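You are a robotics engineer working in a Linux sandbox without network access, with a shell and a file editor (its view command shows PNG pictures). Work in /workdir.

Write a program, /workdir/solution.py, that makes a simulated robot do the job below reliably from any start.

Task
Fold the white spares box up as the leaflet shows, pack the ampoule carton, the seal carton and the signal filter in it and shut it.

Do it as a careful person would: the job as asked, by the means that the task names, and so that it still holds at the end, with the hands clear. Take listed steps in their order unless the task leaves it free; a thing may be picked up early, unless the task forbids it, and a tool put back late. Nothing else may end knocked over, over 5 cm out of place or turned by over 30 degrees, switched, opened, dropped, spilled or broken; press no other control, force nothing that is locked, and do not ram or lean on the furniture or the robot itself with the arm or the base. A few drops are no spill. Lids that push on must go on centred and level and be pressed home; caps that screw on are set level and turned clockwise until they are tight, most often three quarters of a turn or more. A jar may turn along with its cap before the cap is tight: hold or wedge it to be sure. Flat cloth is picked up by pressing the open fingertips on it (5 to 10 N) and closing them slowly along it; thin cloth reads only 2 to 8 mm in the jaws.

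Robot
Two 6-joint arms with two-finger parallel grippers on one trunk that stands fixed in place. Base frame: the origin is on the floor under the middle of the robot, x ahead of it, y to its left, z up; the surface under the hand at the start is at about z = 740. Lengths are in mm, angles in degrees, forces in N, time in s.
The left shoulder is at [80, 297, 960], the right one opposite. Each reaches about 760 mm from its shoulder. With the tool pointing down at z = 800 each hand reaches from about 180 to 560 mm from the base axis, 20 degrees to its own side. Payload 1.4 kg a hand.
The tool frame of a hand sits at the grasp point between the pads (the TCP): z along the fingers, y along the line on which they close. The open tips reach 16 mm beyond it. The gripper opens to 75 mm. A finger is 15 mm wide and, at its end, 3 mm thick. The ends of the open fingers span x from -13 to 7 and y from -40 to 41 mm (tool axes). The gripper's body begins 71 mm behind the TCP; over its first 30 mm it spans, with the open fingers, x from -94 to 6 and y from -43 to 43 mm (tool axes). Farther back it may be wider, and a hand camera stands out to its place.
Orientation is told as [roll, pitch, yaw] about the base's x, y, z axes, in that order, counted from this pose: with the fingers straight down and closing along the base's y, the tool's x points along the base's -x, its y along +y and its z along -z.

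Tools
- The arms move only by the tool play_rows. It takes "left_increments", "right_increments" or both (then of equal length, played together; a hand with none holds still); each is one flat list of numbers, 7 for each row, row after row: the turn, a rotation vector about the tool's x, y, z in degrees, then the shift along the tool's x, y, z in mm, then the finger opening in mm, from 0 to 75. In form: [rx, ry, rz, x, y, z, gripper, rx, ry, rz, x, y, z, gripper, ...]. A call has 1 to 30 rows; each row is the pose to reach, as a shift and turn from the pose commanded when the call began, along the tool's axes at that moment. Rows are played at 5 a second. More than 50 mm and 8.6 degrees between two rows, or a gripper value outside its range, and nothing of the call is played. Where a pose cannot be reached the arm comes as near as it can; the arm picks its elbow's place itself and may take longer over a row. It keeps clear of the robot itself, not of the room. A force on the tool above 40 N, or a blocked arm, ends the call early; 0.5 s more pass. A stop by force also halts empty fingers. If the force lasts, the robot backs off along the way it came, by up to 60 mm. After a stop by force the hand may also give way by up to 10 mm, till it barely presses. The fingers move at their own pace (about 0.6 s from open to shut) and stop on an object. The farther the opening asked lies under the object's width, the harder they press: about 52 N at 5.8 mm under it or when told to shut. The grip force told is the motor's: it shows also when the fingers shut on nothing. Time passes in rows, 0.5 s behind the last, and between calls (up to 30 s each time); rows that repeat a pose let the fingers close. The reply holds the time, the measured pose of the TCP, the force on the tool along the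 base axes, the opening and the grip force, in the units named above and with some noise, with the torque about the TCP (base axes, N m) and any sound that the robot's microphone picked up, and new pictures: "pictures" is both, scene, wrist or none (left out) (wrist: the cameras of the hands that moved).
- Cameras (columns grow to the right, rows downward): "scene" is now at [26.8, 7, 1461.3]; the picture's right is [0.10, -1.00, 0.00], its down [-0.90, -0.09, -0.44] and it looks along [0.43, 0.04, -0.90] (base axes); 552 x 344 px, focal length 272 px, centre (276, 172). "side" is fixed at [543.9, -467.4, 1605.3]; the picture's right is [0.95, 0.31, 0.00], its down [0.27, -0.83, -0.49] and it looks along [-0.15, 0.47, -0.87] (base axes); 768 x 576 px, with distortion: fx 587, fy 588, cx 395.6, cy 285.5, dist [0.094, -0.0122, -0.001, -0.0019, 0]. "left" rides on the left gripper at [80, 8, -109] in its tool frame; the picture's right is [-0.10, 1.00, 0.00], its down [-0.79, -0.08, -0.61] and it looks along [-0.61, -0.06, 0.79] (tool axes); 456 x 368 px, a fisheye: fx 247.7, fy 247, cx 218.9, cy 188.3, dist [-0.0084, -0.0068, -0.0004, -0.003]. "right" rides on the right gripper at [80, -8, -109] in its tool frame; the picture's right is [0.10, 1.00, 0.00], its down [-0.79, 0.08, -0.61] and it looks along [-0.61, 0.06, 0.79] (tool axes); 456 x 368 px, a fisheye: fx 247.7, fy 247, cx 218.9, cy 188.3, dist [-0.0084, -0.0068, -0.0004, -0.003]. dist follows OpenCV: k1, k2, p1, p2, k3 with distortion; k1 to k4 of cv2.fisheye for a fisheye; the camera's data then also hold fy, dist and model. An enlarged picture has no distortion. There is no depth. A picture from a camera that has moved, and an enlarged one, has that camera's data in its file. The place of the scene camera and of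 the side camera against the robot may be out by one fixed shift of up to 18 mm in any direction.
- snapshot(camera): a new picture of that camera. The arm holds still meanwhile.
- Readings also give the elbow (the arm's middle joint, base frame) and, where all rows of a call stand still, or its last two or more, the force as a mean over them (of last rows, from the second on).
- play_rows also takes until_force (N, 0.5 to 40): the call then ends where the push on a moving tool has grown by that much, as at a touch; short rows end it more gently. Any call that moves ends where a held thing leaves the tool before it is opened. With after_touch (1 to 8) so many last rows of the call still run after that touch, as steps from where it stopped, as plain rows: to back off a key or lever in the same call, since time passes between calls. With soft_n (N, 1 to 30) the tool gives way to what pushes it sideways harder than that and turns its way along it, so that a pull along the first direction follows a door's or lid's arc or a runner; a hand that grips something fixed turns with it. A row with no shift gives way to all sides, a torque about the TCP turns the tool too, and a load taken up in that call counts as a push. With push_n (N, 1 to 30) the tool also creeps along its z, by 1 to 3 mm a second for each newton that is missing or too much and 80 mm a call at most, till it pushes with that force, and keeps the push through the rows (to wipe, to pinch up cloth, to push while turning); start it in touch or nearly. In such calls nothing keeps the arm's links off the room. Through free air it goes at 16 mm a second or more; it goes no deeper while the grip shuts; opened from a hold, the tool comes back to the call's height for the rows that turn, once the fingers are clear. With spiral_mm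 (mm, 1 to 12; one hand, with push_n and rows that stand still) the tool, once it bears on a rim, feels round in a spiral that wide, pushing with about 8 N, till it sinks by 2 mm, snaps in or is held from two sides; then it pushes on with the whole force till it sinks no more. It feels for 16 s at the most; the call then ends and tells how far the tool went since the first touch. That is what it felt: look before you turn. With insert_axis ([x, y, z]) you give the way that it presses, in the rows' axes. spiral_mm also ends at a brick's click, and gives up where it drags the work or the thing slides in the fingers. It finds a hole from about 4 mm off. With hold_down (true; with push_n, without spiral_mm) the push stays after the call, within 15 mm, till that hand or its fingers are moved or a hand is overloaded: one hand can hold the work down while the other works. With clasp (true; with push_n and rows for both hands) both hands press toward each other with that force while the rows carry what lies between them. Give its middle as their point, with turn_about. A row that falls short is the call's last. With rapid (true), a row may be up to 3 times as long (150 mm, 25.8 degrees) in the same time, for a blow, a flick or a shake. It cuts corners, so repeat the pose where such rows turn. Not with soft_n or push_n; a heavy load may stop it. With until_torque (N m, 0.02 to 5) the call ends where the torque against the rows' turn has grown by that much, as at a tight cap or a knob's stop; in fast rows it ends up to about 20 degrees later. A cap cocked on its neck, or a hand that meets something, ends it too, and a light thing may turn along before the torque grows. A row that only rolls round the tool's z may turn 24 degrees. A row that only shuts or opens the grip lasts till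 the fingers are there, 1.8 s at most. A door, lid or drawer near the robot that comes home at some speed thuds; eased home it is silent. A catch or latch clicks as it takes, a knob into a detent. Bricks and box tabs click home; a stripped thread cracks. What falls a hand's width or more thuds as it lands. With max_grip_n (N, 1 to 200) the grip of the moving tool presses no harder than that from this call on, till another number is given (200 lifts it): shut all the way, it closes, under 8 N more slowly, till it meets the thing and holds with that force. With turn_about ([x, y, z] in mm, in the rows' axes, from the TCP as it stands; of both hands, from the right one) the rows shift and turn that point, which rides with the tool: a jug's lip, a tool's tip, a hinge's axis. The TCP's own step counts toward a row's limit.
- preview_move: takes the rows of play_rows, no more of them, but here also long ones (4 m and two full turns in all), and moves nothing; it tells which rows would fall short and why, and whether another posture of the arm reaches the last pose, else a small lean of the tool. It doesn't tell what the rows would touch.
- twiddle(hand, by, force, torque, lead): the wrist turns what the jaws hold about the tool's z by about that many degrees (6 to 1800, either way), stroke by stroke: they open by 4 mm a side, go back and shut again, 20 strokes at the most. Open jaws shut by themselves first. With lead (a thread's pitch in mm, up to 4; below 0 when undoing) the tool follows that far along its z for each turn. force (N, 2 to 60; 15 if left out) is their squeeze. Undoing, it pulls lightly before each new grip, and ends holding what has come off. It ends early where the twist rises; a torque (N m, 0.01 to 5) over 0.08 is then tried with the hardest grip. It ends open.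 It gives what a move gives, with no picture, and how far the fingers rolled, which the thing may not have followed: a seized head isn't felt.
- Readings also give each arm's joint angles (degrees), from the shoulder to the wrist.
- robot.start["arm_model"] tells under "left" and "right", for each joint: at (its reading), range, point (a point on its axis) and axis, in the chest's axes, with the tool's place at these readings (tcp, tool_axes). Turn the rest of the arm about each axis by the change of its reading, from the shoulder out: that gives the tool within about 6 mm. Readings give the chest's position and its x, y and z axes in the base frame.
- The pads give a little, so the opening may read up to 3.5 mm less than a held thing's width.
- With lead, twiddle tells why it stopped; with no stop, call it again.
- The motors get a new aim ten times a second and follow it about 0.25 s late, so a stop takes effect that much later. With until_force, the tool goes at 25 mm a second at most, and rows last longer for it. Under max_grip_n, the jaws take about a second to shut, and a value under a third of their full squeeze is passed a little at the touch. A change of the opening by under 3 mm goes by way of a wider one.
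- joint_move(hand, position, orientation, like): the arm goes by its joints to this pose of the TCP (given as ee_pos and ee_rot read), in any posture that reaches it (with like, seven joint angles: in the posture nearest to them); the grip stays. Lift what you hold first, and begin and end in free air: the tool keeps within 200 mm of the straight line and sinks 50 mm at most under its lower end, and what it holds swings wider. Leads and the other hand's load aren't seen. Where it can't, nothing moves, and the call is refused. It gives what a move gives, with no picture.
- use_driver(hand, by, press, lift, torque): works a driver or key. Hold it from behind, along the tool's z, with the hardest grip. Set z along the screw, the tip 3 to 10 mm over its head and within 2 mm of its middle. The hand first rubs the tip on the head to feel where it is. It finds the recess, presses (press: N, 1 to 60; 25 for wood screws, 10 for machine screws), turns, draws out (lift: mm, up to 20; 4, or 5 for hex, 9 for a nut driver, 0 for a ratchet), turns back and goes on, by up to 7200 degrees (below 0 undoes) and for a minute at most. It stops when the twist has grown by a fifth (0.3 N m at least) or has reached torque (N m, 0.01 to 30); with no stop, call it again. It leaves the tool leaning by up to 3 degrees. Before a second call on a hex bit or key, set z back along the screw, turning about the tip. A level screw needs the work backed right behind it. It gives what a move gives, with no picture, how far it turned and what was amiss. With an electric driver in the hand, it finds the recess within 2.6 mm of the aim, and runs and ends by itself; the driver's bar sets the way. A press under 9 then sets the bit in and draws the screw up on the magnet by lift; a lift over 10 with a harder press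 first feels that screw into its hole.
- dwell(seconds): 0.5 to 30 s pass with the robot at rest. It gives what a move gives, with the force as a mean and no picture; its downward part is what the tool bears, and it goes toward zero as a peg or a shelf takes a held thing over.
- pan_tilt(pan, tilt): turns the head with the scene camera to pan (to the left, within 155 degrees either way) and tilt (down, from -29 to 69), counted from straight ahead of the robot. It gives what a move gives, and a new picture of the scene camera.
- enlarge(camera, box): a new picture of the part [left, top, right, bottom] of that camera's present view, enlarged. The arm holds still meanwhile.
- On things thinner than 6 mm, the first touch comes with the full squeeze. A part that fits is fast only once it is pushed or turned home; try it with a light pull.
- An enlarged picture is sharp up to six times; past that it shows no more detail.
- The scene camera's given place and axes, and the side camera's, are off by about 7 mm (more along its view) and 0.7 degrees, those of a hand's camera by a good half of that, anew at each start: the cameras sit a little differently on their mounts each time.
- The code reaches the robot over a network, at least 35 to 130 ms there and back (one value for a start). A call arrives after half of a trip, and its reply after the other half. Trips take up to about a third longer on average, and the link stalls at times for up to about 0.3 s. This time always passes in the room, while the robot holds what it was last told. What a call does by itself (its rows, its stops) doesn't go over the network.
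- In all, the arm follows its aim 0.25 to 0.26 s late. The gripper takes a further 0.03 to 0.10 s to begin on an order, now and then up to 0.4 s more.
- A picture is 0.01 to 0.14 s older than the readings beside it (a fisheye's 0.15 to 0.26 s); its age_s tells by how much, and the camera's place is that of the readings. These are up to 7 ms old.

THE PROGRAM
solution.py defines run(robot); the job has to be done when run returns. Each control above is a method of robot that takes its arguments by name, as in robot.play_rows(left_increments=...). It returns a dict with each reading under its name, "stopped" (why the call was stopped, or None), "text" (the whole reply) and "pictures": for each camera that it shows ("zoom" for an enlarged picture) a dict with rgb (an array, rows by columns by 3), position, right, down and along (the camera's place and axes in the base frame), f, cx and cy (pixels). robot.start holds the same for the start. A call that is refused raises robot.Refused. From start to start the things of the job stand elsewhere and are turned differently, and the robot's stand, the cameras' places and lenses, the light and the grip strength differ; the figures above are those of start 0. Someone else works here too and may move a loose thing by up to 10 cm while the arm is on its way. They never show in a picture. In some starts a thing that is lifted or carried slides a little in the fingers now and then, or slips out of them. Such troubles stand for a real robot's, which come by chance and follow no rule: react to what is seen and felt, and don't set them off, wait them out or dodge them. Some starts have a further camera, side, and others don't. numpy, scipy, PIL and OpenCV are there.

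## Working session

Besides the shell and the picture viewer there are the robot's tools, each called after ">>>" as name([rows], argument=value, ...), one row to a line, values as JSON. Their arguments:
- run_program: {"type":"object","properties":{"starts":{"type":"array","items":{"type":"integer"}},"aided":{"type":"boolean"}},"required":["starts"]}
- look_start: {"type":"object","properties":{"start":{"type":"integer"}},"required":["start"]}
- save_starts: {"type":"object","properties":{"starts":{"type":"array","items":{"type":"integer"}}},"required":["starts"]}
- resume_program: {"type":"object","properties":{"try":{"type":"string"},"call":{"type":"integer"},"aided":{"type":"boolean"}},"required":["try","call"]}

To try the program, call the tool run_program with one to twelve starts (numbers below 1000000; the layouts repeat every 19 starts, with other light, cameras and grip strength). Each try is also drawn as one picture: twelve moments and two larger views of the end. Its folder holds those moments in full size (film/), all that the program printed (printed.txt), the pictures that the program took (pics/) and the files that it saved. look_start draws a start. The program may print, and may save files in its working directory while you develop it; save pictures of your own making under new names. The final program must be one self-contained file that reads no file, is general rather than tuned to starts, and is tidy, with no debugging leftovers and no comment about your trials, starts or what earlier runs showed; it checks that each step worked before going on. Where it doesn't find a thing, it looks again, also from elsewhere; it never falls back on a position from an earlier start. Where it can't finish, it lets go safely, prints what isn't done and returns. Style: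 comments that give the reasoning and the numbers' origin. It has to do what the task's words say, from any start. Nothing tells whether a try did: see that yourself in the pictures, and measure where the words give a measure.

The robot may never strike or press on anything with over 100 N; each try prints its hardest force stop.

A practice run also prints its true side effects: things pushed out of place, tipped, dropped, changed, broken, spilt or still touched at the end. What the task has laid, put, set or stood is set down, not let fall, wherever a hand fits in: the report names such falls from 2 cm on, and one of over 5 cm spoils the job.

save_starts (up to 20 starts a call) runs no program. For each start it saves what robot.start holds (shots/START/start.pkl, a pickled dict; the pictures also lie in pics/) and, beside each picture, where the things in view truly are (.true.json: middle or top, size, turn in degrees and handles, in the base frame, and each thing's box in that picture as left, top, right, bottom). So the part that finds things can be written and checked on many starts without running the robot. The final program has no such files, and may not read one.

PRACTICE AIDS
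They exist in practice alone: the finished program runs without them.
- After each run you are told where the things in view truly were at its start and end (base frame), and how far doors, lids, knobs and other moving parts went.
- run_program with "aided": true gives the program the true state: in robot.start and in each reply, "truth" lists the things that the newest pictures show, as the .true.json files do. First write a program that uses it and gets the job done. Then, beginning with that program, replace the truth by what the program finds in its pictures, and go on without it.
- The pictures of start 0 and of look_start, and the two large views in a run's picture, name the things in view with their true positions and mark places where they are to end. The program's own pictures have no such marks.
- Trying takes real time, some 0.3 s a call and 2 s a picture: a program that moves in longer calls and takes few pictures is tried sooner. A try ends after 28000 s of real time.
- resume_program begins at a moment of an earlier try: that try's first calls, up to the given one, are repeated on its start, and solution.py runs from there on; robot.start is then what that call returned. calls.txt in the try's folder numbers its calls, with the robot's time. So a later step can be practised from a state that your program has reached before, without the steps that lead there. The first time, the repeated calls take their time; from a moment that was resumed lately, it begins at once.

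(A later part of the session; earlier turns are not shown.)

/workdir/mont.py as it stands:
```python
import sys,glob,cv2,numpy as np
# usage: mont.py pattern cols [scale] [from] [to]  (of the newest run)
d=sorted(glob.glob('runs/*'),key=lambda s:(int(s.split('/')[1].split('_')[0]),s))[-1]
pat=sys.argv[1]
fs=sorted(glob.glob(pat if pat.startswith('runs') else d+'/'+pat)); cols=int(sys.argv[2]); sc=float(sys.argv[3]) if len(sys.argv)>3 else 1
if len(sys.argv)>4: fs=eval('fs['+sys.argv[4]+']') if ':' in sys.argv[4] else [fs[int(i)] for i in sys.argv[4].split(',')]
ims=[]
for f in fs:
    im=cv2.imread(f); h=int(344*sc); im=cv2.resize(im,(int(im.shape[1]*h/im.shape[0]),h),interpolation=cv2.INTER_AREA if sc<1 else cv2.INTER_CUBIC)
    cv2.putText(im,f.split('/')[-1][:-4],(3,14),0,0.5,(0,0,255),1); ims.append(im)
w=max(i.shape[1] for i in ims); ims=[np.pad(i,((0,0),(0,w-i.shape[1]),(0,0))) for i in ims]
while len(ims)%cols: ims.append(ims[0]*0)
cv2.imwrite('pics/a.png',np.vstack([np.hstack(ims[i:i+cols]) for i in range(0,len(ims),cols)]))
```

>>> run_program(starts=[16], aided=true)

```text
start 16: the program ran to its end; ended at 275 s after 109 calls; force stops 0; side effects: none; picture: runs/028_start16/film.png
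truly, at the start (base frame, mm): white spares box middle [379.0, -60.0, 741.0], turned -2.0 degrees; ampoule carton middle [331.0, -437.0, 750.0], turned -107.0 degrees; white spares box inside top [379.0, -58.0, 743.0], turned -2.0 degrees; seal carton middle [614.0, -366.0, 750.0], turned -179.0 degrees; signal filter middle [469.0, 313.0, 750.0], turned 12.0 degrees; white spares box inner wall middle [374.0, -219.0, 741.0], turned to -0.0 degrees (shut 90.0, open 0.0); white spares box wall top middle [374.0, -193.0, 741.0], turned to -0.0 degrees (shut 90.0, open 0.0); white spares box lid flap middle [389.0, 243.0, 741.0], turned to 0.0 degrees (shut 90.0, open 0.0); white spares box left front ear middle [250.0, -163.0, 741.0], turned to -0.0 degrees (shut 90.0, open 0.0); white spares box front wall middle [375.0, -165.0, 741.0], turned to -0.0 degrees (shut 90.0, open 0.0); white spares box left side middle [253.0, -55.0, 741.0], turned to 0.0 degrees (shut 90.0, open 0.0); white spares box right front ear middle [501.0, -171.0, 741.0], turned to -0.0 degrees (shut 90.0, open 0.0); white spares box lid middle [386.0, 147.0, 741.0], turned to 0.0 degrees (shut 90.0, open 0.0); white spares box left lid wing middle [271.0, 154.0, 741.0], turned to 0.0 degrees (shut 90.0, open 0.0); white spares box right side middle [505.0, -64.0, 741.0], turned to 0.0 degrees (shut 90.0, open 0.0); white spares box right lid wing middle [502.0, 146.0, 741.0], turned to 0.0 degrees (shut 90.0, open 0.0)
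truly, at the end (base frame, mm): white spares box middle [415.0, -62.0, 741.0], turned 3.0 degrees; ampoule carton middle [331.0, -437.0, 750.0], turned -107.0 degrees; white spares box inside top [415.0, -60.0, 743.0], turned 3.0 degrees; seal carton middle [614.0, -366.0, 750.0], turned -179.0 degrees; signal filter middle [469.0, 313.0, 750.0], turned 12.0 degrees; white spares box left side middle [306.0, -67.0, 764.0], turned to 72.0 degrees (shut 90.0, open 0.0); white spares box left back ear middle [301.0, 38.0, 764.0], turned to 0.0 degrees (shut 90.0, open 0.0); white spares box left front ear middle [311.0, -174.0, 764.0], turned to -0.1 degrees (shut 90.0, open 0.0); white spares box back wall middle [410.0, 44.0, 741.0], turned to 0.0 degrees (shut 90.0, open 0.0); white spares box left lid wing middle [289.0, 142.0, 742.0], turned to 0.1 degrees (shut 90.0, open 0.0); white spares box front wall middle [420.0, -167.0, 742.0], turned to 0.3 degrees (shut 90.0, open 0.0); white spares box wall top middle [421.0, -195.0, 742.0], turned to -0.1 degrees (shut 90.0, open 0.0); white spares box lid flap middle [400.0, 240.0, 742.0], turned to 0.0 degrees (shut 90.0, open 0.0); white spares box lid middle [405.0, 144.0, 742.0], turned to 0.0 degrees (shut 90.0, open 0.0); white spares box inner wall middle [422.0, -222.0, 742.0], turned to -0.0 degrees (shut 90.0, open 0.0); white spares box right side middle [540.0, -56.0, 742.0], turned to 0.1 degrees (shut 90.0, open 0.0)
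truly, parts that move: white spares box inner wall turns from 90 (shut) to 0 (open) degrees: -0 at the start, -0 to -0 on the way, -0 at the end; white spares box wall top turns from 90 (shut) to 0 (open) degrees: -0 at the start, -0.1 to -0 on the way, -0.1 at the end; white spares box lid flap turns from 90 (shut) to 0 (open) degrees: 0 at the start, 0 to 0 on the way, 0 at the end; white spares box left front ear turns from 90 (shut) to 0 (open) degrees: -0 at the start, -0.1 to -0 on the way, -0.1 at the end; white spares box front wall turns from 90 (shut) to 0 (open) degrees: -0 at the start, -0 to 0.5 on the way, 0.3 at the end; white spares box left side turns from 90 (shut) to 0 (open) degrees: 0 at the start, 0 to 125.9 on the way, 72 at the end; white spares box right front ear turns from 90 (shut) to 0 (open) degrees: -0 at the start, -0 to -0 on the way, -0 at the end; white spares box lid turns from 90 (shut) to 0 (open) degrees: 0 at the start, -0.2 to 0 on the way, 0 at the end
```

```bash
cd /workdir && ./lg2 | tail -n +10; python3 mont.py 'pics/*zoom.png' 5 1
```

```text
Ls roll 22.3 lean 37.3 [13.8 12.3] N 22 Fe -8 T -0.29 g 49.6 8.5 Ls=40 | 381 -59 741 y-1 t0
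Ls open 25.6 lean 9.9 [13.8 14.6] N -0 Fe 1 T 0.06 g 75.1 0.1 Ls=15 | 382 -59 741 y-1 t0
Ls roll 33.4 lean 25.9 [20.6 8.3] N 23 Fe -5 T -0.54 g 59.0 8.5 Ls=46 | 381 -59 741 y-1 t0
Ls open 36.0 lean 10.2 [20.7 10.7] N -1 Fe 1 T 0.05 g 74.9 0.1 Ls=19 | 381 -59 741 y-1 t0
Ls roll 44.2 lean 26.1 [20.1 8.6] N 22 Fe -6 T -0.50 g 56.4 8.7 Ls=50 | 380 -59 741 y-1 t0
Ls open 46.8 lean 10.1 [19.7 10.8] N -1 Fe 3 T 0.09 g 74.6 0.1 Ls=22 | 381 -59 741 y-1 t0
Ls roll 54.3 lean 26.2 [19.9 8.6] N 24 Fe -4 T -0.51 g 54.8 7.7 Ls=54 | 380 -59 741 y-1 t0
Ls open 56.9 lean 10.3 [19.6 10.7] N -0 Fe 1 T 0.06 g 74.6 0.0 Ls=24 | 380 -59 741 y-1 t0
Ls roll 65.0 lean 26.4 [21.6 8.6] N 24 Fe -5 T -0.46 g 54.5 8.2 Ls=57 | 380 -59 741 y-1 t0
Ls open 67.6 lean 10.2 [21.5 10.2] N -1 Fe 2 T 0.03 g 74.7 0.3 Ls=27 | 380 -59 741 y-1 t0
Ls roll 75.7 lean 26.3 [19.6 8.9] N 23 Fe -6 T -0.45 g 51.4 8.6 Ls=59 | 380 -58 741 y-1 t0
Ls open 78.2 lean 10.0 [20. 11.6] N -2 Fe 4 T 0.11 g 75.2 0.0 Ls=29 | 380 -58 741 y-1 t0
Ls roll 87.6 lean 35.3 [11.3 15. ] N 23 Fe -4 T -0.14 g 2.8 21.9 Ls=120 | 382 -57 741 y-1 t0
Ls held 0 87.6 lean 35.3 [11.3 15. ] N 23 Fe -4 T -0.14 g 2.8 21.9 Ls=120 | 382 -57 741 y-1 t0
Ls open 90.4 lean 10.2 [23.7 17.1] N -2 Fe 3 T 0.03 g 74.4 0.1 Ls=59 | 386 -59 742 y0 t0
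Ls roll 99.9 lean 35.3 [10.4 14.4] N 22 Fe -1 T -0.04 g 2.2 22.7 Ls=120 | 388 -58 741 y1 t0
Ls held 0 99.9 lean 35.3 [10.4 14.4] N 22 Fe -1 T -0.04 g 2.2 22.7 Ls=120 | 388 -58 741 y1 t0
Ls open 102.7 lean 9.9 [23.2 16.7] N -1 Fe 2 T 0.04 g 74.9 0.0 Ls=63 | 393 -59 741 y2 t0
Ls roll 111.6 lean 35.2 [10.5 13.9] N 22 Fe -3 T -0.16 g 2.8 13.9 Ls=120 | 396 -58 741 y2 t0
Ls held 5 117.1 lean 35.3 [10.6 13.9] N 22 Fe -3 T -0.11 g 2.8 14.0 Ls=120 | 396 -58 741 y2 t0
Ls open 120.1 lean 10.0 [23.5 16.2] N -1 Fe 3 T 0.09 g 74.9 0.0 Ls=68 | 399 -60 741 y2 t0
Ls roll 129.0 lean 35.7 [ 9.4 14.9] N 22 Fe -1 T -0.02 g 2.2 39.1 Ls=121 | 401 -59 741 y2 t0
Ls held 15 144.6 lean 35.8 [ 9.7 14.5] N 23 Fe -2 T -0.09 g 2.7 13.8 Ls=121 | 401 -59 741 y2 t0
Ls open 147.4 lean 10.1 [21.3 16.8] N -2 Fe 4 T 0.09 g 74.6 0.0 Ls=69 | 404 -60 741 y2 t0
Ls roll 156.6 lean 35.7 [ 9.6 13.9] N 22 Fe -0 T -0.21 g 2.3 13.8 Ls=119 | 406 -59 741 y2 t0
Ls held 30 187.2 lean 35.7 [ 9.7 13.9] N 23 Fe -2 T -0.16 g 2.3 13.4 Ls=119 | 407 -60 741 y2 t0
Ls open 190.0 lean 9.8 [21.8 16.6] N -2 Fe 3 T 0.10 g 74.9 0.0 Ls=71 | 410 -61 741 y2 t0
Ls roll 198.6 lean 36.0 [ 9.4 14.2] N 21 Fe -4 T -0.06 g 2.4 26.6 Ls=121 | 412 -60 741 y2 t0
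Ls held 30 229.2 lean 36.0 [ 9.8 14.2] N 23 Fe -2 T -0.12 g 2.4 26.8 Ls=121 | 412 -61 741 y2 t0
Ls open 232.0 lean 9.7 [23.1 15.8] N -2 Fe 3 T 0.00 g 75.1 0.0 Ls=72 | 415 -62 741 y3 t0
Ls away 233.6 lean 0.2 [10.9 78.6] N 1 Fe 2 T 0.04 g 75.1 0.0 Ls=72 | 415 -62 741 y3 t0
Ls dwell 254.2 lean 0.3 [10. 78.1] N -0 Fe 0 T 0.00 g 75.1 0.0 Ls=72 | 415 -62 741 y3 t0
Ls dwell 274.9 lean 0.3 [10. 78.3] N 0 Fe 0 T -0.00 g 75.1 0.1 Ls=72 | 415 -62 741 y3 t0
```

```bash
cd /workdir; ls -la; ls runs | tail -5
```

```text
total 92
drwxr-xr-x  7 agent agent  4096 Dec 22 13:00 .
drwxr-xr-x 22 root  root   4096 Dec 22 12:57 ..
-rw-r--r--  1 agent agent  2850 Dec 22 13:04 exp.py
-rw-r--r--  1 agent agent  2119 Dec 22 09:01 exp_pinch.py
-rw-r--r--  1 agent agent   980 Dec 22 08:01 geo.py
-rwxr-xr-x  1 agent agent   101 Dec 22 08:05 lg
-rwxr-xr-x  1 agent agent    98 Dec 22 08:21 lg2
-rwxr-xr-x  1 agent agent    89 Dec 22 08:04 mk
-rw-r--r--  1 agent agent   948 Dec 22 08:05 mont.py
drwxr-xr-x  2 agent agent  4096 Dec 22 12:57 pics
-rw-r--r--  1 agent agent   796 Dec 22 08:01 rect.py
drwxr-xr-x 29 agent agent  4096 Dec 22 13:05 runs
-rw-r--r--  1 agent agent   391 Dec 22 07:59 sheet.py
drwxr-xr-x 21 agent agent  4096 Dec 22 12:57 shots
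-rw-r--r--  1 agent agent 12210 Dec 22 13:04 solution.py
drwxr-xr-x  2 agent agent  4096 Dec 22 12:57 src
drwxr-xr-x  3 agent agent  4096 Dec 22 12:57 start0
-rw-r--r--  1 agent agent   477 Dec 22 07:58 summ.py
-rw-r--r--  1 agent agent   847 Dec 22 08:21 t.py
024_start16
025_start16
026_start16
027_start16
028_start16
```

```bash
cd /workdir; cat mk; echo ------; cat src/kin.py; echo ------; cat src/mot.py; echo ------; cat src/dev.py
```

```text
#!/bin/bash
cd /workdir; cat src/kin.py src/mot.py src/dev.py ${@:-exp.py} > solution.py
------
import numpy as np
from scipy.spatial.transform import Rotation as Rot

DOWN = np.diag([-1.0, 1.0, -1.0])
def rv(v):
    return Rot.from_rotvec(np.asarray(v, float), degrees=True).as_matrix()
def to_rv(R):
    return Rot.from_matrix(R).as_rotvec(degrees=True)
def from_rpy(a):
    return Rot.from_euler('xyz', a, degrees=True).as_matrix() @ DOWN
def to_rpy(R):
    return Rot.from_matrix(R @ DOWN).as_euler('xyz', degrees=True)
def unit(v):
    v = np.asarray(v, float); return v / np.linalg.norm(v)
J6 = [0, 1, 3, 4, 5, 6]
class Kin:
    def __init__(s, m, chest):
        s.q0 = np.array(m['at'])[J6]; s.lim = np.array(m['range'])[J6]
        s.pt = np.array(m['point'])[J6] + chest
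        s.ax = np.array([unit(m['axis'][j]) for j in J6])
        s.p0 = np.array(m['tcp']) + chest
        u, _, vt = np.linalg.svd(np.array(m['tool_axes']).T); s.R0 = u @ vt
        s.K = [np.cross(np.eye(3), a) for a in s.ax]
    def chain(s, q):
        R = np.eye(3); t = np.zeros(3); pts = []; axs = []
        for K, a, p, d in zip(s.K, s.ax, s.pt, np.radians(q - s.q0)):
            pts.append(R @ p + t); axs.append(R @ a)
            Q = np.eye(3) + np.sin(d) * K + (1 - np.cos(d)) * K @ K
            t = t + R @ (p - Q @ p); R = R @ Q
        return R @ s.p0 + t, R @ s.R0, np.array(pts), np.array(axs)
    def fk(s, q):
        return s.chain(np.asarray(q, float))[:2]
    def jac(s, q):
        p, R, pts, axs = s.chain(np.asarray(q, float))
        return np.vstack([np.cross(axs, p - pts).T, axs.T])
    def ik(s, p, R, q=None, n=40):
        q = np.array(s.q0 if q is None else q, float)
        for _ in range(n):
            p1, R1, pts, axs = s.chain(q)
            e = np.r_[p - p1, 200 * np.radians(to_rv(R @ R1.T))]
            if np.linalg.norm(e) < 0.05: break
            J = np.vstack([np.cross(axs, p1 - pts).T, 200 * axs.T])
            d = np.degrees(np.linalg.solve(J.T @ J + 25 * np.eye(6), J.T @ e))
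            q = np.clip(q + d * min(1, 25 / np.abs(d).max()), s.lim[:, 0], s.lim[:, 1])
        return q, np.linalg.norm(e)
------
class Arm:
    def __init__(s, name, st):
        s.name = name
        s.kin = Kin(st['arm_model'][name], np.array(st['chest position'])) if 'arm_model' in st else None
        s.p = np.array(st[name + '_ee_pos']); s.R = from_rpy(st[name + '_ee_rot']); s.g = 75.0
    def read(s, r):
        n = s.name
        s.mp = np.array(r[n + '_ee_pos']); s.mR = from_rpy(r[n + '_ee_rot'])
        s.F = np.array(r[n + '_contact_force']); s.q = np.array(r[n + '_joint angles'])[J6]
        s.gap = r[n + '_finger_gap']; s.T = np.array(r[n + '_ft_torque']); s.grip = r[n + '_grasp_force']
def lerp(a, b, t):
    return (a[0] + t * (b[0] - a[0]), rv(t * to_rv(b[1] @ a[1].T)) @ a[1], b[2])
class Body:
    def __init__(s, robot):
        s.robot = robot; s.r = robot.start
        s.L = Arm('left', s.r); s.R = Arm('right', s.r); s.take(s.r)
    def take(s, r):
        s.r = r; remarks(r)
        if 'clock' in r: s.L.read(r); s.R.read(r)
        return r
    def play(s, paths, **kw):
        n = max(len(p) for p in paths.values())
        old = {a: [(a.p, a.R, a.g)] + list(p) + [p[-1]] * (n - len(p)) for a, p in paths.items()}; paths = {a: [] for a in old}
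        for i in range(n):
            m = int(max(max(np.linalg.norm(p[i + 1][0] - p[i][0]) / 49, np.linalg.norm(to_rv(p[i + 1][1] @ p[i][1].T)) / 8.5) for p in old.values())) + 1
            for a, p in old.items(): paths[a] += [lerp(p[i], p[i + 1], (j + 1) / m) for j in range(m)]
        n = max(len(p) for p in paths.values())
        for k in range(0, n, 30):
            args = {}; part = {}
            for a, path in paths.items():
                part[a] = (list(path) + [path[-1]] * (n - len(path)))[k:k + 30]
                args[a.name + '_increments'] = [float(x) for p, R, g in part[a] for x in (*to_rv(a.R.T @ R), *(a.R.T @ (p - a.p)), g)]
            r = s.take(s.robot.play_rows(**args, **kw))
            for a, path in part.items():
                if 'is now the measured one' in r['text'] or a.name + ' hand out of reach' in r['text']:
                    a.p, a.R, a.g = a.mp, a.mR, path[-1][2]
                elif r['stopped']:
                    import re
                    m = re.search(r'stopped in row (\d+)', r['text']); i = int(m.group(1)) if m else len(path)
                    pts = [(a.p, a.R, a.g)] + path
                    cand = [lerp(pts[j], pts[j + 1], t) for j in range(max(0, i - 4), i) for t in np.linspace(0, 1, 21)]
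                    a.p, a.R, a.g = min(cand, key=lambda c: np.linalg.norm(c[0] - a.mp))
                else:
                    a.p, a.R, a.g = path[-1]
            record(s)
            if r['stopped']: break
        return r
    def line(s, a, way, v=100, w=35, start=None):
        cur = start or (a.p, a.R, a.g); out = []
        for p, R, g in way:
            nxt = (cur[0] if p is None else np.array(p, float), cur[1] if R is None else R, cur[2] if g is None else g)
            n = int(np.ceil(max(np.linalg.norm(nxt[0] - cur[0]) / (v / 5), np.linalg.norm(to_rv(nxt[1] @ cur[1].T)) / (w / 5), 1e-3)))
            out += [lerp(cur, nxt, (i + 1) / n) for i in range(n)]; cur = nxt
        return out
    def go(s, a, *way, v=100, w=35, **kw):
        return s.play({a: s.line(a, way, v, w)}, **kw)
    def jump(s, a, p, R, **kw):
        r = s.take(s.robot.joint_move(hand=a.name, position=[float(x) for x in p], orientation=[float(x) for x in to_rpy(R)], **kw))
        a.p, a.R = np.array(p, float), R
        return r
def tool(z, x):
    z = unit(z); x = unit(np.asarray(x, float) - z * np.dot(x, z))
    return np.column_stack([x, np.cross(z, x), z])
STIFF = np.array([80.0, 80, 80, 12, 10, 10])
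def loaded(a, p, R, push, at):
    q, _ = a.kin.ik(np.array(p, float), R, a.q)
    J = a.kin.jac(q); push = np.asarray(push, float)
    tau = (J[:3].T @ push + J[3:].T @ np.cross(np.asarray(at) - p, push)) / 1000
    p0, R0 = a.kin.fk(q); p1, R1 = a.kin.fk(q + np.degrees(tau / STIFF))
    return p + p1 - p0, R1 @ R0.T @ R
------
np.set_printoptions(precision=1, suppress=True, linewidth=200)
def log(*a):
    with open('log.txt', 'a') as f: print(*a, file=f)
def show(tag, B, a):
    r = B.r
    log(tag, a.name[0], 't', r.get('clock'), 'STOP' if r['stopped'] else '', 'p', a.mp, 'err', a.mp - a.p, 'rerr', to_rv(a.mR @ a.R.T), 'F', a.F, 'gap', a.gap)
def truth(r):
    return {t['name'].replace('white spares box ', ''): t for t in r.get('truth', [])}
SHORT = {'left side':'Ls','right side':'Rs','left front ear':'Lfe','right front ear':'Rfe','left back ear':'Lbe','right back ear':'Rbe','front wall':'fw','wall top':'wt','inner wall':'iw','back wall':'bw','lid':'lid','left lid wing':'Lw','right lid wing':'Rw','lid flap':'fl'}
def angles(r):
    T = truth(r); b = T.get('white spares box')
    return ' '.join('%s=%d' % (v, T[k]['now']) for k, v in SHORT.items() if k in T and abs(T[k]['now']) >= 1) + (' | %d %d %d y%d t%d' % (*b['centre'], b['yaw'], b['tilt']) if b else '')
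class Fr:
    def __init__(s, x, y, yaw):
        s.o = np.array([x, y, 740.0]); s.R = rv([0, 0, yaw]); s.yaw = yaw
    def __call__(s, u, v, h): return s.o + s.R @ np.array([u, v, h], float)
    def inv(s, p): return s.R.T @ (p - s.o)
    def ori(s, yaw=0, tilt=(0, 0, 0)): return s.R @ rv(tilt) @ rv([0, 0, yaw]) @ DOWN
def boxfr(r):
    b = truth(r)['white spares box']; return Fr(b['centre'][0], b['centre'][1], b['yaw'])
def tcp(tip, R, off=(0, 0, 16)): return np.array(tip, float) - R @ np.array(off, float)
def st(tag, B, a, F, off=(0, 0, 16)):
    log(tag, 'STOP' if B.r['stopped'] else '', 'tip', F.inv(a.mp + a.mR @ np.array(off, float)), 'lag', F.R.T @ (a.p - a.mp), 'F', F.R.T @ a.F, 'T', F.R.T @ a.T * 10, 'rot', F.R.T @ to_rv(a.R @ a.mR.T), 'g', a.gap, a.grip, angles(B.r))
def pic(B, P, w=110, cam='scene'):
    c = B.robot.start['pictures'][cam] if cam in B.robot.start.get('pictures', {}) else None
    if c is None: c = B.robot.snapshot(camera=cam)['pictures'][cam]
    d = np.array(P) - c['position']; w = w * c['f'] / (d @ c['along']) * 2
    u = c['cx'] + c['f'] * d @ c['right'] / (d @ c['along']); v = c['cy'] + c['f'] * d @ c['down'] / (d @ c['along'])
    return B.robot.enlarge(camera=cam, box=[int(u - w), int(v - w * .62), int(u + w), int(v + w * .62)])
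def remarks(r):
    for l in r['text'].split('\n'):
        if l and not l.startswith(('clock', 'left_', 'right_', 'chest', 'head', 'stops so far', 'left joints', 'right joints')) and 'of its own' not in l: log('    >', l[:230])
def prev(B, a, path):
    rows = [float(x) for p, R, g in path for x in (*to_rv(a.R.T @ R), *(a.R.T @ (np.array(p) - a.p)), g)]
    return B.robot.preview_move(**{a.name + '_increments': rows})['text']

def record(B):
    import pickle
    with open('rec.pkl', 'ab') as f:
        pickle.dump({a.name: dict(p=a.p, R=a.R, mp=a.mp, mR=a.mR, q=a.q, F=a.F, T=a.T, gap=a.gap) for a in (B.L, B.R)} | {'truth': B.r.get('truth'), 'stopped': B.r['stopped']}, f)
def hpic(B, a, P, w=30):
    sg = 1 if a.name == 'left' else -1
    d = np.array(P, float) - [80, 8 * sg, -109]
    x, y, z = d @ [-0.1 * sg, 1, 0], d @ [-0.79, -0.08 * sg, -0.61], d @ [-0.61, -0.06 * sg, 0.79]
    r = np.hypot(x, y); t = np.arctan2(r, z); u, v = 218.9 + 247 * t * x / r, 188.3 + 247 * t * y / r; w = w * 247 / np.linalg.norm(d)
    return B.robot.enlarge(camera=a.name, box=[int(u - w), int(v - w * .8), int(u + w), int(v + w * .8)])
```

```bash
cd /workdir; cat exp_pinch.py; echo ------; cat exp.py; echo -----; cat lg lg2 mont.py
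```

```text
UP=np.array([0,0,1.])
def pinch(B,a,name,hu,hv,e,length,xs,N=26,Fa=7,G=14,d1=10,steps=(8,14,20,28,36),w=5):
    F=boxfr(B.r); H=F(hu,hv,0); e=F.R@np.array([*e,0.]); ax=np.cross(UP,e); x=ax*np.sign(ax@F.R@np.array([*xs,0.]))
    R0=tool(-UP,x); sg=np.sign(R0[:,1]@e)
    def pose(d,h,lean,g,N=0,share=0,Fa=0,at=1):
        Rt=rv(ax*lean)@R0; P=H+e*d+UP*h
        return (*loaded(a,tcp(P,Rt,(0,at*sg*g/2,16)),Rt,-N*UP+Fa*e,P-at*e*share*g),g)
    def tip(at=1): t=a.mp+a.mR@[0,at*sg*a.gap/2,16]-H; return np.array([t@e,t[2]])
    def s(tag): log(name,tag,B.r['clock'],'lean %.1f'%np.degrees(np.arcsin(-a.mR[:,2]@e)),tip(),'N %.0f Fe %.0f T %.2f'%(a.F[2],a.F@e,a.T@ax),'g',a.gap,a.grip,angles(B.r))
    g=length+d1+3; o=-length-12
    B.go(a,(a.p+UP*(850-a.p[2]),None,g),(pose(o,90,-9,g,at=-1)),v=200,w=42,max_grip_n=200)
    B.go(a,pose(o,12,-9,g,at=-1),pose(o,0,-9,g,at=-1),pose(o,0,-9,g,N=5,at=-1),v=80)
    h0=tip(-1)[1]
    B.go(a,pose(-length+2,h0,-9,g,N=3,Fa=2,at=-1),v=40); s('reg')
    o=tip(-1)[0]; lean=-2.5
    for i in range(6):
        B.go(a,pose(o,h0-1,lean,g,N=N,share=.6,Fa=2,at=-1),v=60)
        sh=(a.T@ax/(a.F[2]*g/2000)+1)/2
        if .22<sh<.6: break
        lean+=(sh-.4)*4
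    s('down%d'%i)
    d,h=tip(); g-=3.2; d-=1.6
    B.go(a,pose(d,h,lean,g,N=N,share=.4,Fa=4)); s('shut')
    d,h=tip()
    B.go(a,pose(d,h,lean+1,g,N=N,Fa=Fa-2,share=.1)); s('tip')
    for l in steps:
        d,h=tip()[0]*.3+d*.7,tip()[1]
        B.go(a,(*pose(d,h,lean+l,a.gap,N=N,Fa=Fa)[:2],20),w=w,max_grip_n=G); s('roll')
        if a.gap<length-12 or B.r['stopped']: break
    hpic(B,a,(0,-sg*10,16),50)
    d,h=tip(); lean=np.degrees(np.arcsin(-a.mR[:,2]@e))
    B.go(a,pose(d,h,lean,75),pose(d,25,lean,75),pose(d,80,0,75),max_grip_n=200); s('open')
def run(robot):
    B=Body(robot); L,R=B.L,B.R
    B.jump(L,[330,400,900],DOWN); B.jump(R,[330,-300,900],DOWN)
    B.take(robot.snapshot(camera='scene'))
    pinch(B,R,'Ls',-101.5,0,(1,0),48,(0,-1))
    pinch(B,R,'iw',0,-133,(0,1),50,(-1,0))
    B.go(R,([330,-350,900],DOWN,75))
    pinch(B,L,'Lw',-97,220,(1,0),40,(0,1))
    pinch(B,L,'fl',0,282.7,(0,-1),40,(-1,0))
------
UP=np.array([0,0,1.])
def pinch(B,a,name,hu,hv,e,length,xs,N=26,Fa=7,G=14,d1=10,steps=(8,14,20,28,36),w=5):
    F=boxfr(B.r); H=F(hu,hv,0); e=F.R@np.array([*e,0.]); ax=np.cross(UP,e); x=ax*np.sign(ax@F.R@np.array([*xs,0.]))
    R0=tool(-UP,x); sg=np.sign(R0[:,1]@e)
    def pose(d,h,lean,g,N=0,share=0,Fa=0,at=1):
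        Rt=rv(ax*lean)@R0; P=H+e*d+UP*h
        return (*loaded(a,tcp(P,Rt,(0,at*sg*g/2,16)),Rt,-N*UP+Fa*e,P-at*e*share*g),g)
    def tip(at=1): t=a.mp+a.mR@[0,at*sg*a.gap/2,16]-H; return np.array([t@e,t[2]])
    def s(tag): log(name,tag,B.r['clock'],'lean %.1f'%np.degrees(np.arcsin(-a.mR[:,2]@e)),tip(),'N %.0f Fe %.0f T %.2f'%(a.F[2],a.F@e,a.T@ax),'g',a.gap,a.grip,angles(B.r))
    g=length+d1+3; o=-length-12
    B.go(a,(a.p+UP*(850-a.p[2]),None,g),(pose(o,90,-9,g,at=-1)),v=200,w=42,max_grip_n=200)
    B.go(a,pose(o,12,-9,g,at=-1),pose(o,0,-9,g,at=-1),pose(o,0,-9,g,N=5,at=-1),v=80)
    h0=tip(-1)[1]
    B.go(a,pose(-length+2,h0,-9,g,N=3,Fa=2,at=-1),v=40); s('reg')
    o=tip(-1)[0]; lean=-2.5
    for i in range(6):
        B.go(a,pose(o,h0-1,lean,g,N=N,share=.6,Fa=2,at=-1),v=60)
        sh=(a.T@ax/(a.F[2]*g/2000)+1)/2
        if .22<sh<.6: break
        lean+=(sh-.4)*4
    s('down%d'%i)
    d,h=tip(); g-=3.2; d-=1.6
    B.go(a,pose(d,h,lean,g,N=N,share=.4,Fa=4)); s('shut')
    d,h=tip()
    B.go(a,pose(d,h,lean+1,g,N=N,Fa=Fa-2,share=.1)); s('tip')
    for l in steps:
        d,h=tip()[0]*.3+d*.7,tip()[1]
        B.go(a,(*pose(d,h,lean+l,a.gap,N=N,Fa=Fa)[:2],0),w=w,max_grip_n=G); s('roll')
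        if a.gap<length-12 or B.r['stopped']: break
    waits=[0,0,5,15,30,30]
    for stage in range(12):
        done=a.gap<32
        if done:
            t=waits.pop(0)
            if t: B.take(B.robot.dwell(seconds=t))
            s('held %d'%t)
        d,h=tip(); l=np.degrees(np.arcsin(-a.mR[:,2]@e)); g=a.gap
        B.play({a:[pose(d+(gg-g)*.3*done,h,l,gg,N=n) for gg,n in ((g+8,14),(min(75,g+20),10),(min(75,g+35),8),(75,4))]})
        B.go(a,pose(d+12*done,h+4,lean+8,75)); s('open')
        if not waits: break
        F=boxfr(B.r); H=F(hu,hv,0)
        d=24; g=75
        B.go(a,pose(d,10,lean+3,g),pose(d,0,lean+3,g),pose(d,0,lean+3,g,N=20),v=60)
        d,h=tip()
        for l in (4,12,19,25,33):
            if l>25 and a.gap>32: break
            d,h=tip()[0]*.3+d*.7,tip()[1]
            B.go(a,(*pose(d,h,lean+l,a.gap,N=24,Fa=4 if a.gap>32 else 0)[:2],0),w=8 if a.gap>32 else 20,max_grip_n=13)
            if B.r['stopped']: break
        s('roll')
    B.go(a,pose(d,70,lean+10,75),pose(d,80,0,75)); s('away')
    B.take(pic(B,H,70,'side'))
    for i in range(2): B.take(B.robot.dwell(seconds=20)); s('dwell')
def run(robot):
    B=Body(robot); L,R=B.L,B.R
    B.jump(L,[330,400,900],DOWN); B.jump(R,[330,-300,900],DOWN)
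    B.take(robot.snapshot(camera='scene'))
    pinch(B,R,'Ls',-101.5,0,(1,0),48,(0,-1))
-----
#!/bin/bash
cd /workdir; d=$(ls -d runs/* | sort -t/ -k2 -n | tail -1); cat $(find $d -name log.txt)
#!/bin/bash
/workdir/lg | sed -E 's/ lag \[[^]]*\]//; s/ rot \[[^]]*\]//; s/ +/ /g' | cut -c1-200
import sys,glob,cv2,numpy as np
# usage: mont.py pattern cols [scale] [from] [to]  (of the newest run)
d=sorted(glob.glob('runs/*'),key=lambda s:(int(s.split('/')[1].split('_')[0]),s))[-1]
pat=sys.argv[1]
fs=sorted(glob.glob(pat if pat.startswith('runs') else d+'/'+pat)); cols=int(sys.argv[2]); sc=float(sys.argv[3]) if len(sys.argv)>3 else 1
if len(sys.argv)>4: fs=eval('fs['+sys.argv[4]+']') if ':' in sys.argv[4] else [fs[int(i)] for i in sys.argv[4].split(',')]
ims=[]
for f in fs:
    im=cv2.imread(f); h=int(344*sc); im=cv2.resize(im,(int(im.shape[1]*h/im.shape[0]),h),interpolation=cv2.INTER_AREA if sc<1 else cv2.INTER_CUBIC)
    cv2.putText(im,f.split('/')[-1][:-4],(3,14),0,0.5,(0,0,255),1); ims.append(im)
w=max(i.shape[1] for i in ims); ims=[np.pad(i,((0,0),(0,w-i.shape[1]),(0,0))) for i in ims]
while len(ims)%cols: ims.append(ims[0]*0)
cv2.imwrite('pics/a.png',np.vstack([np.hstack(ims[i:i+cols]) for i in range(0,len(ims),cols)]))
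```

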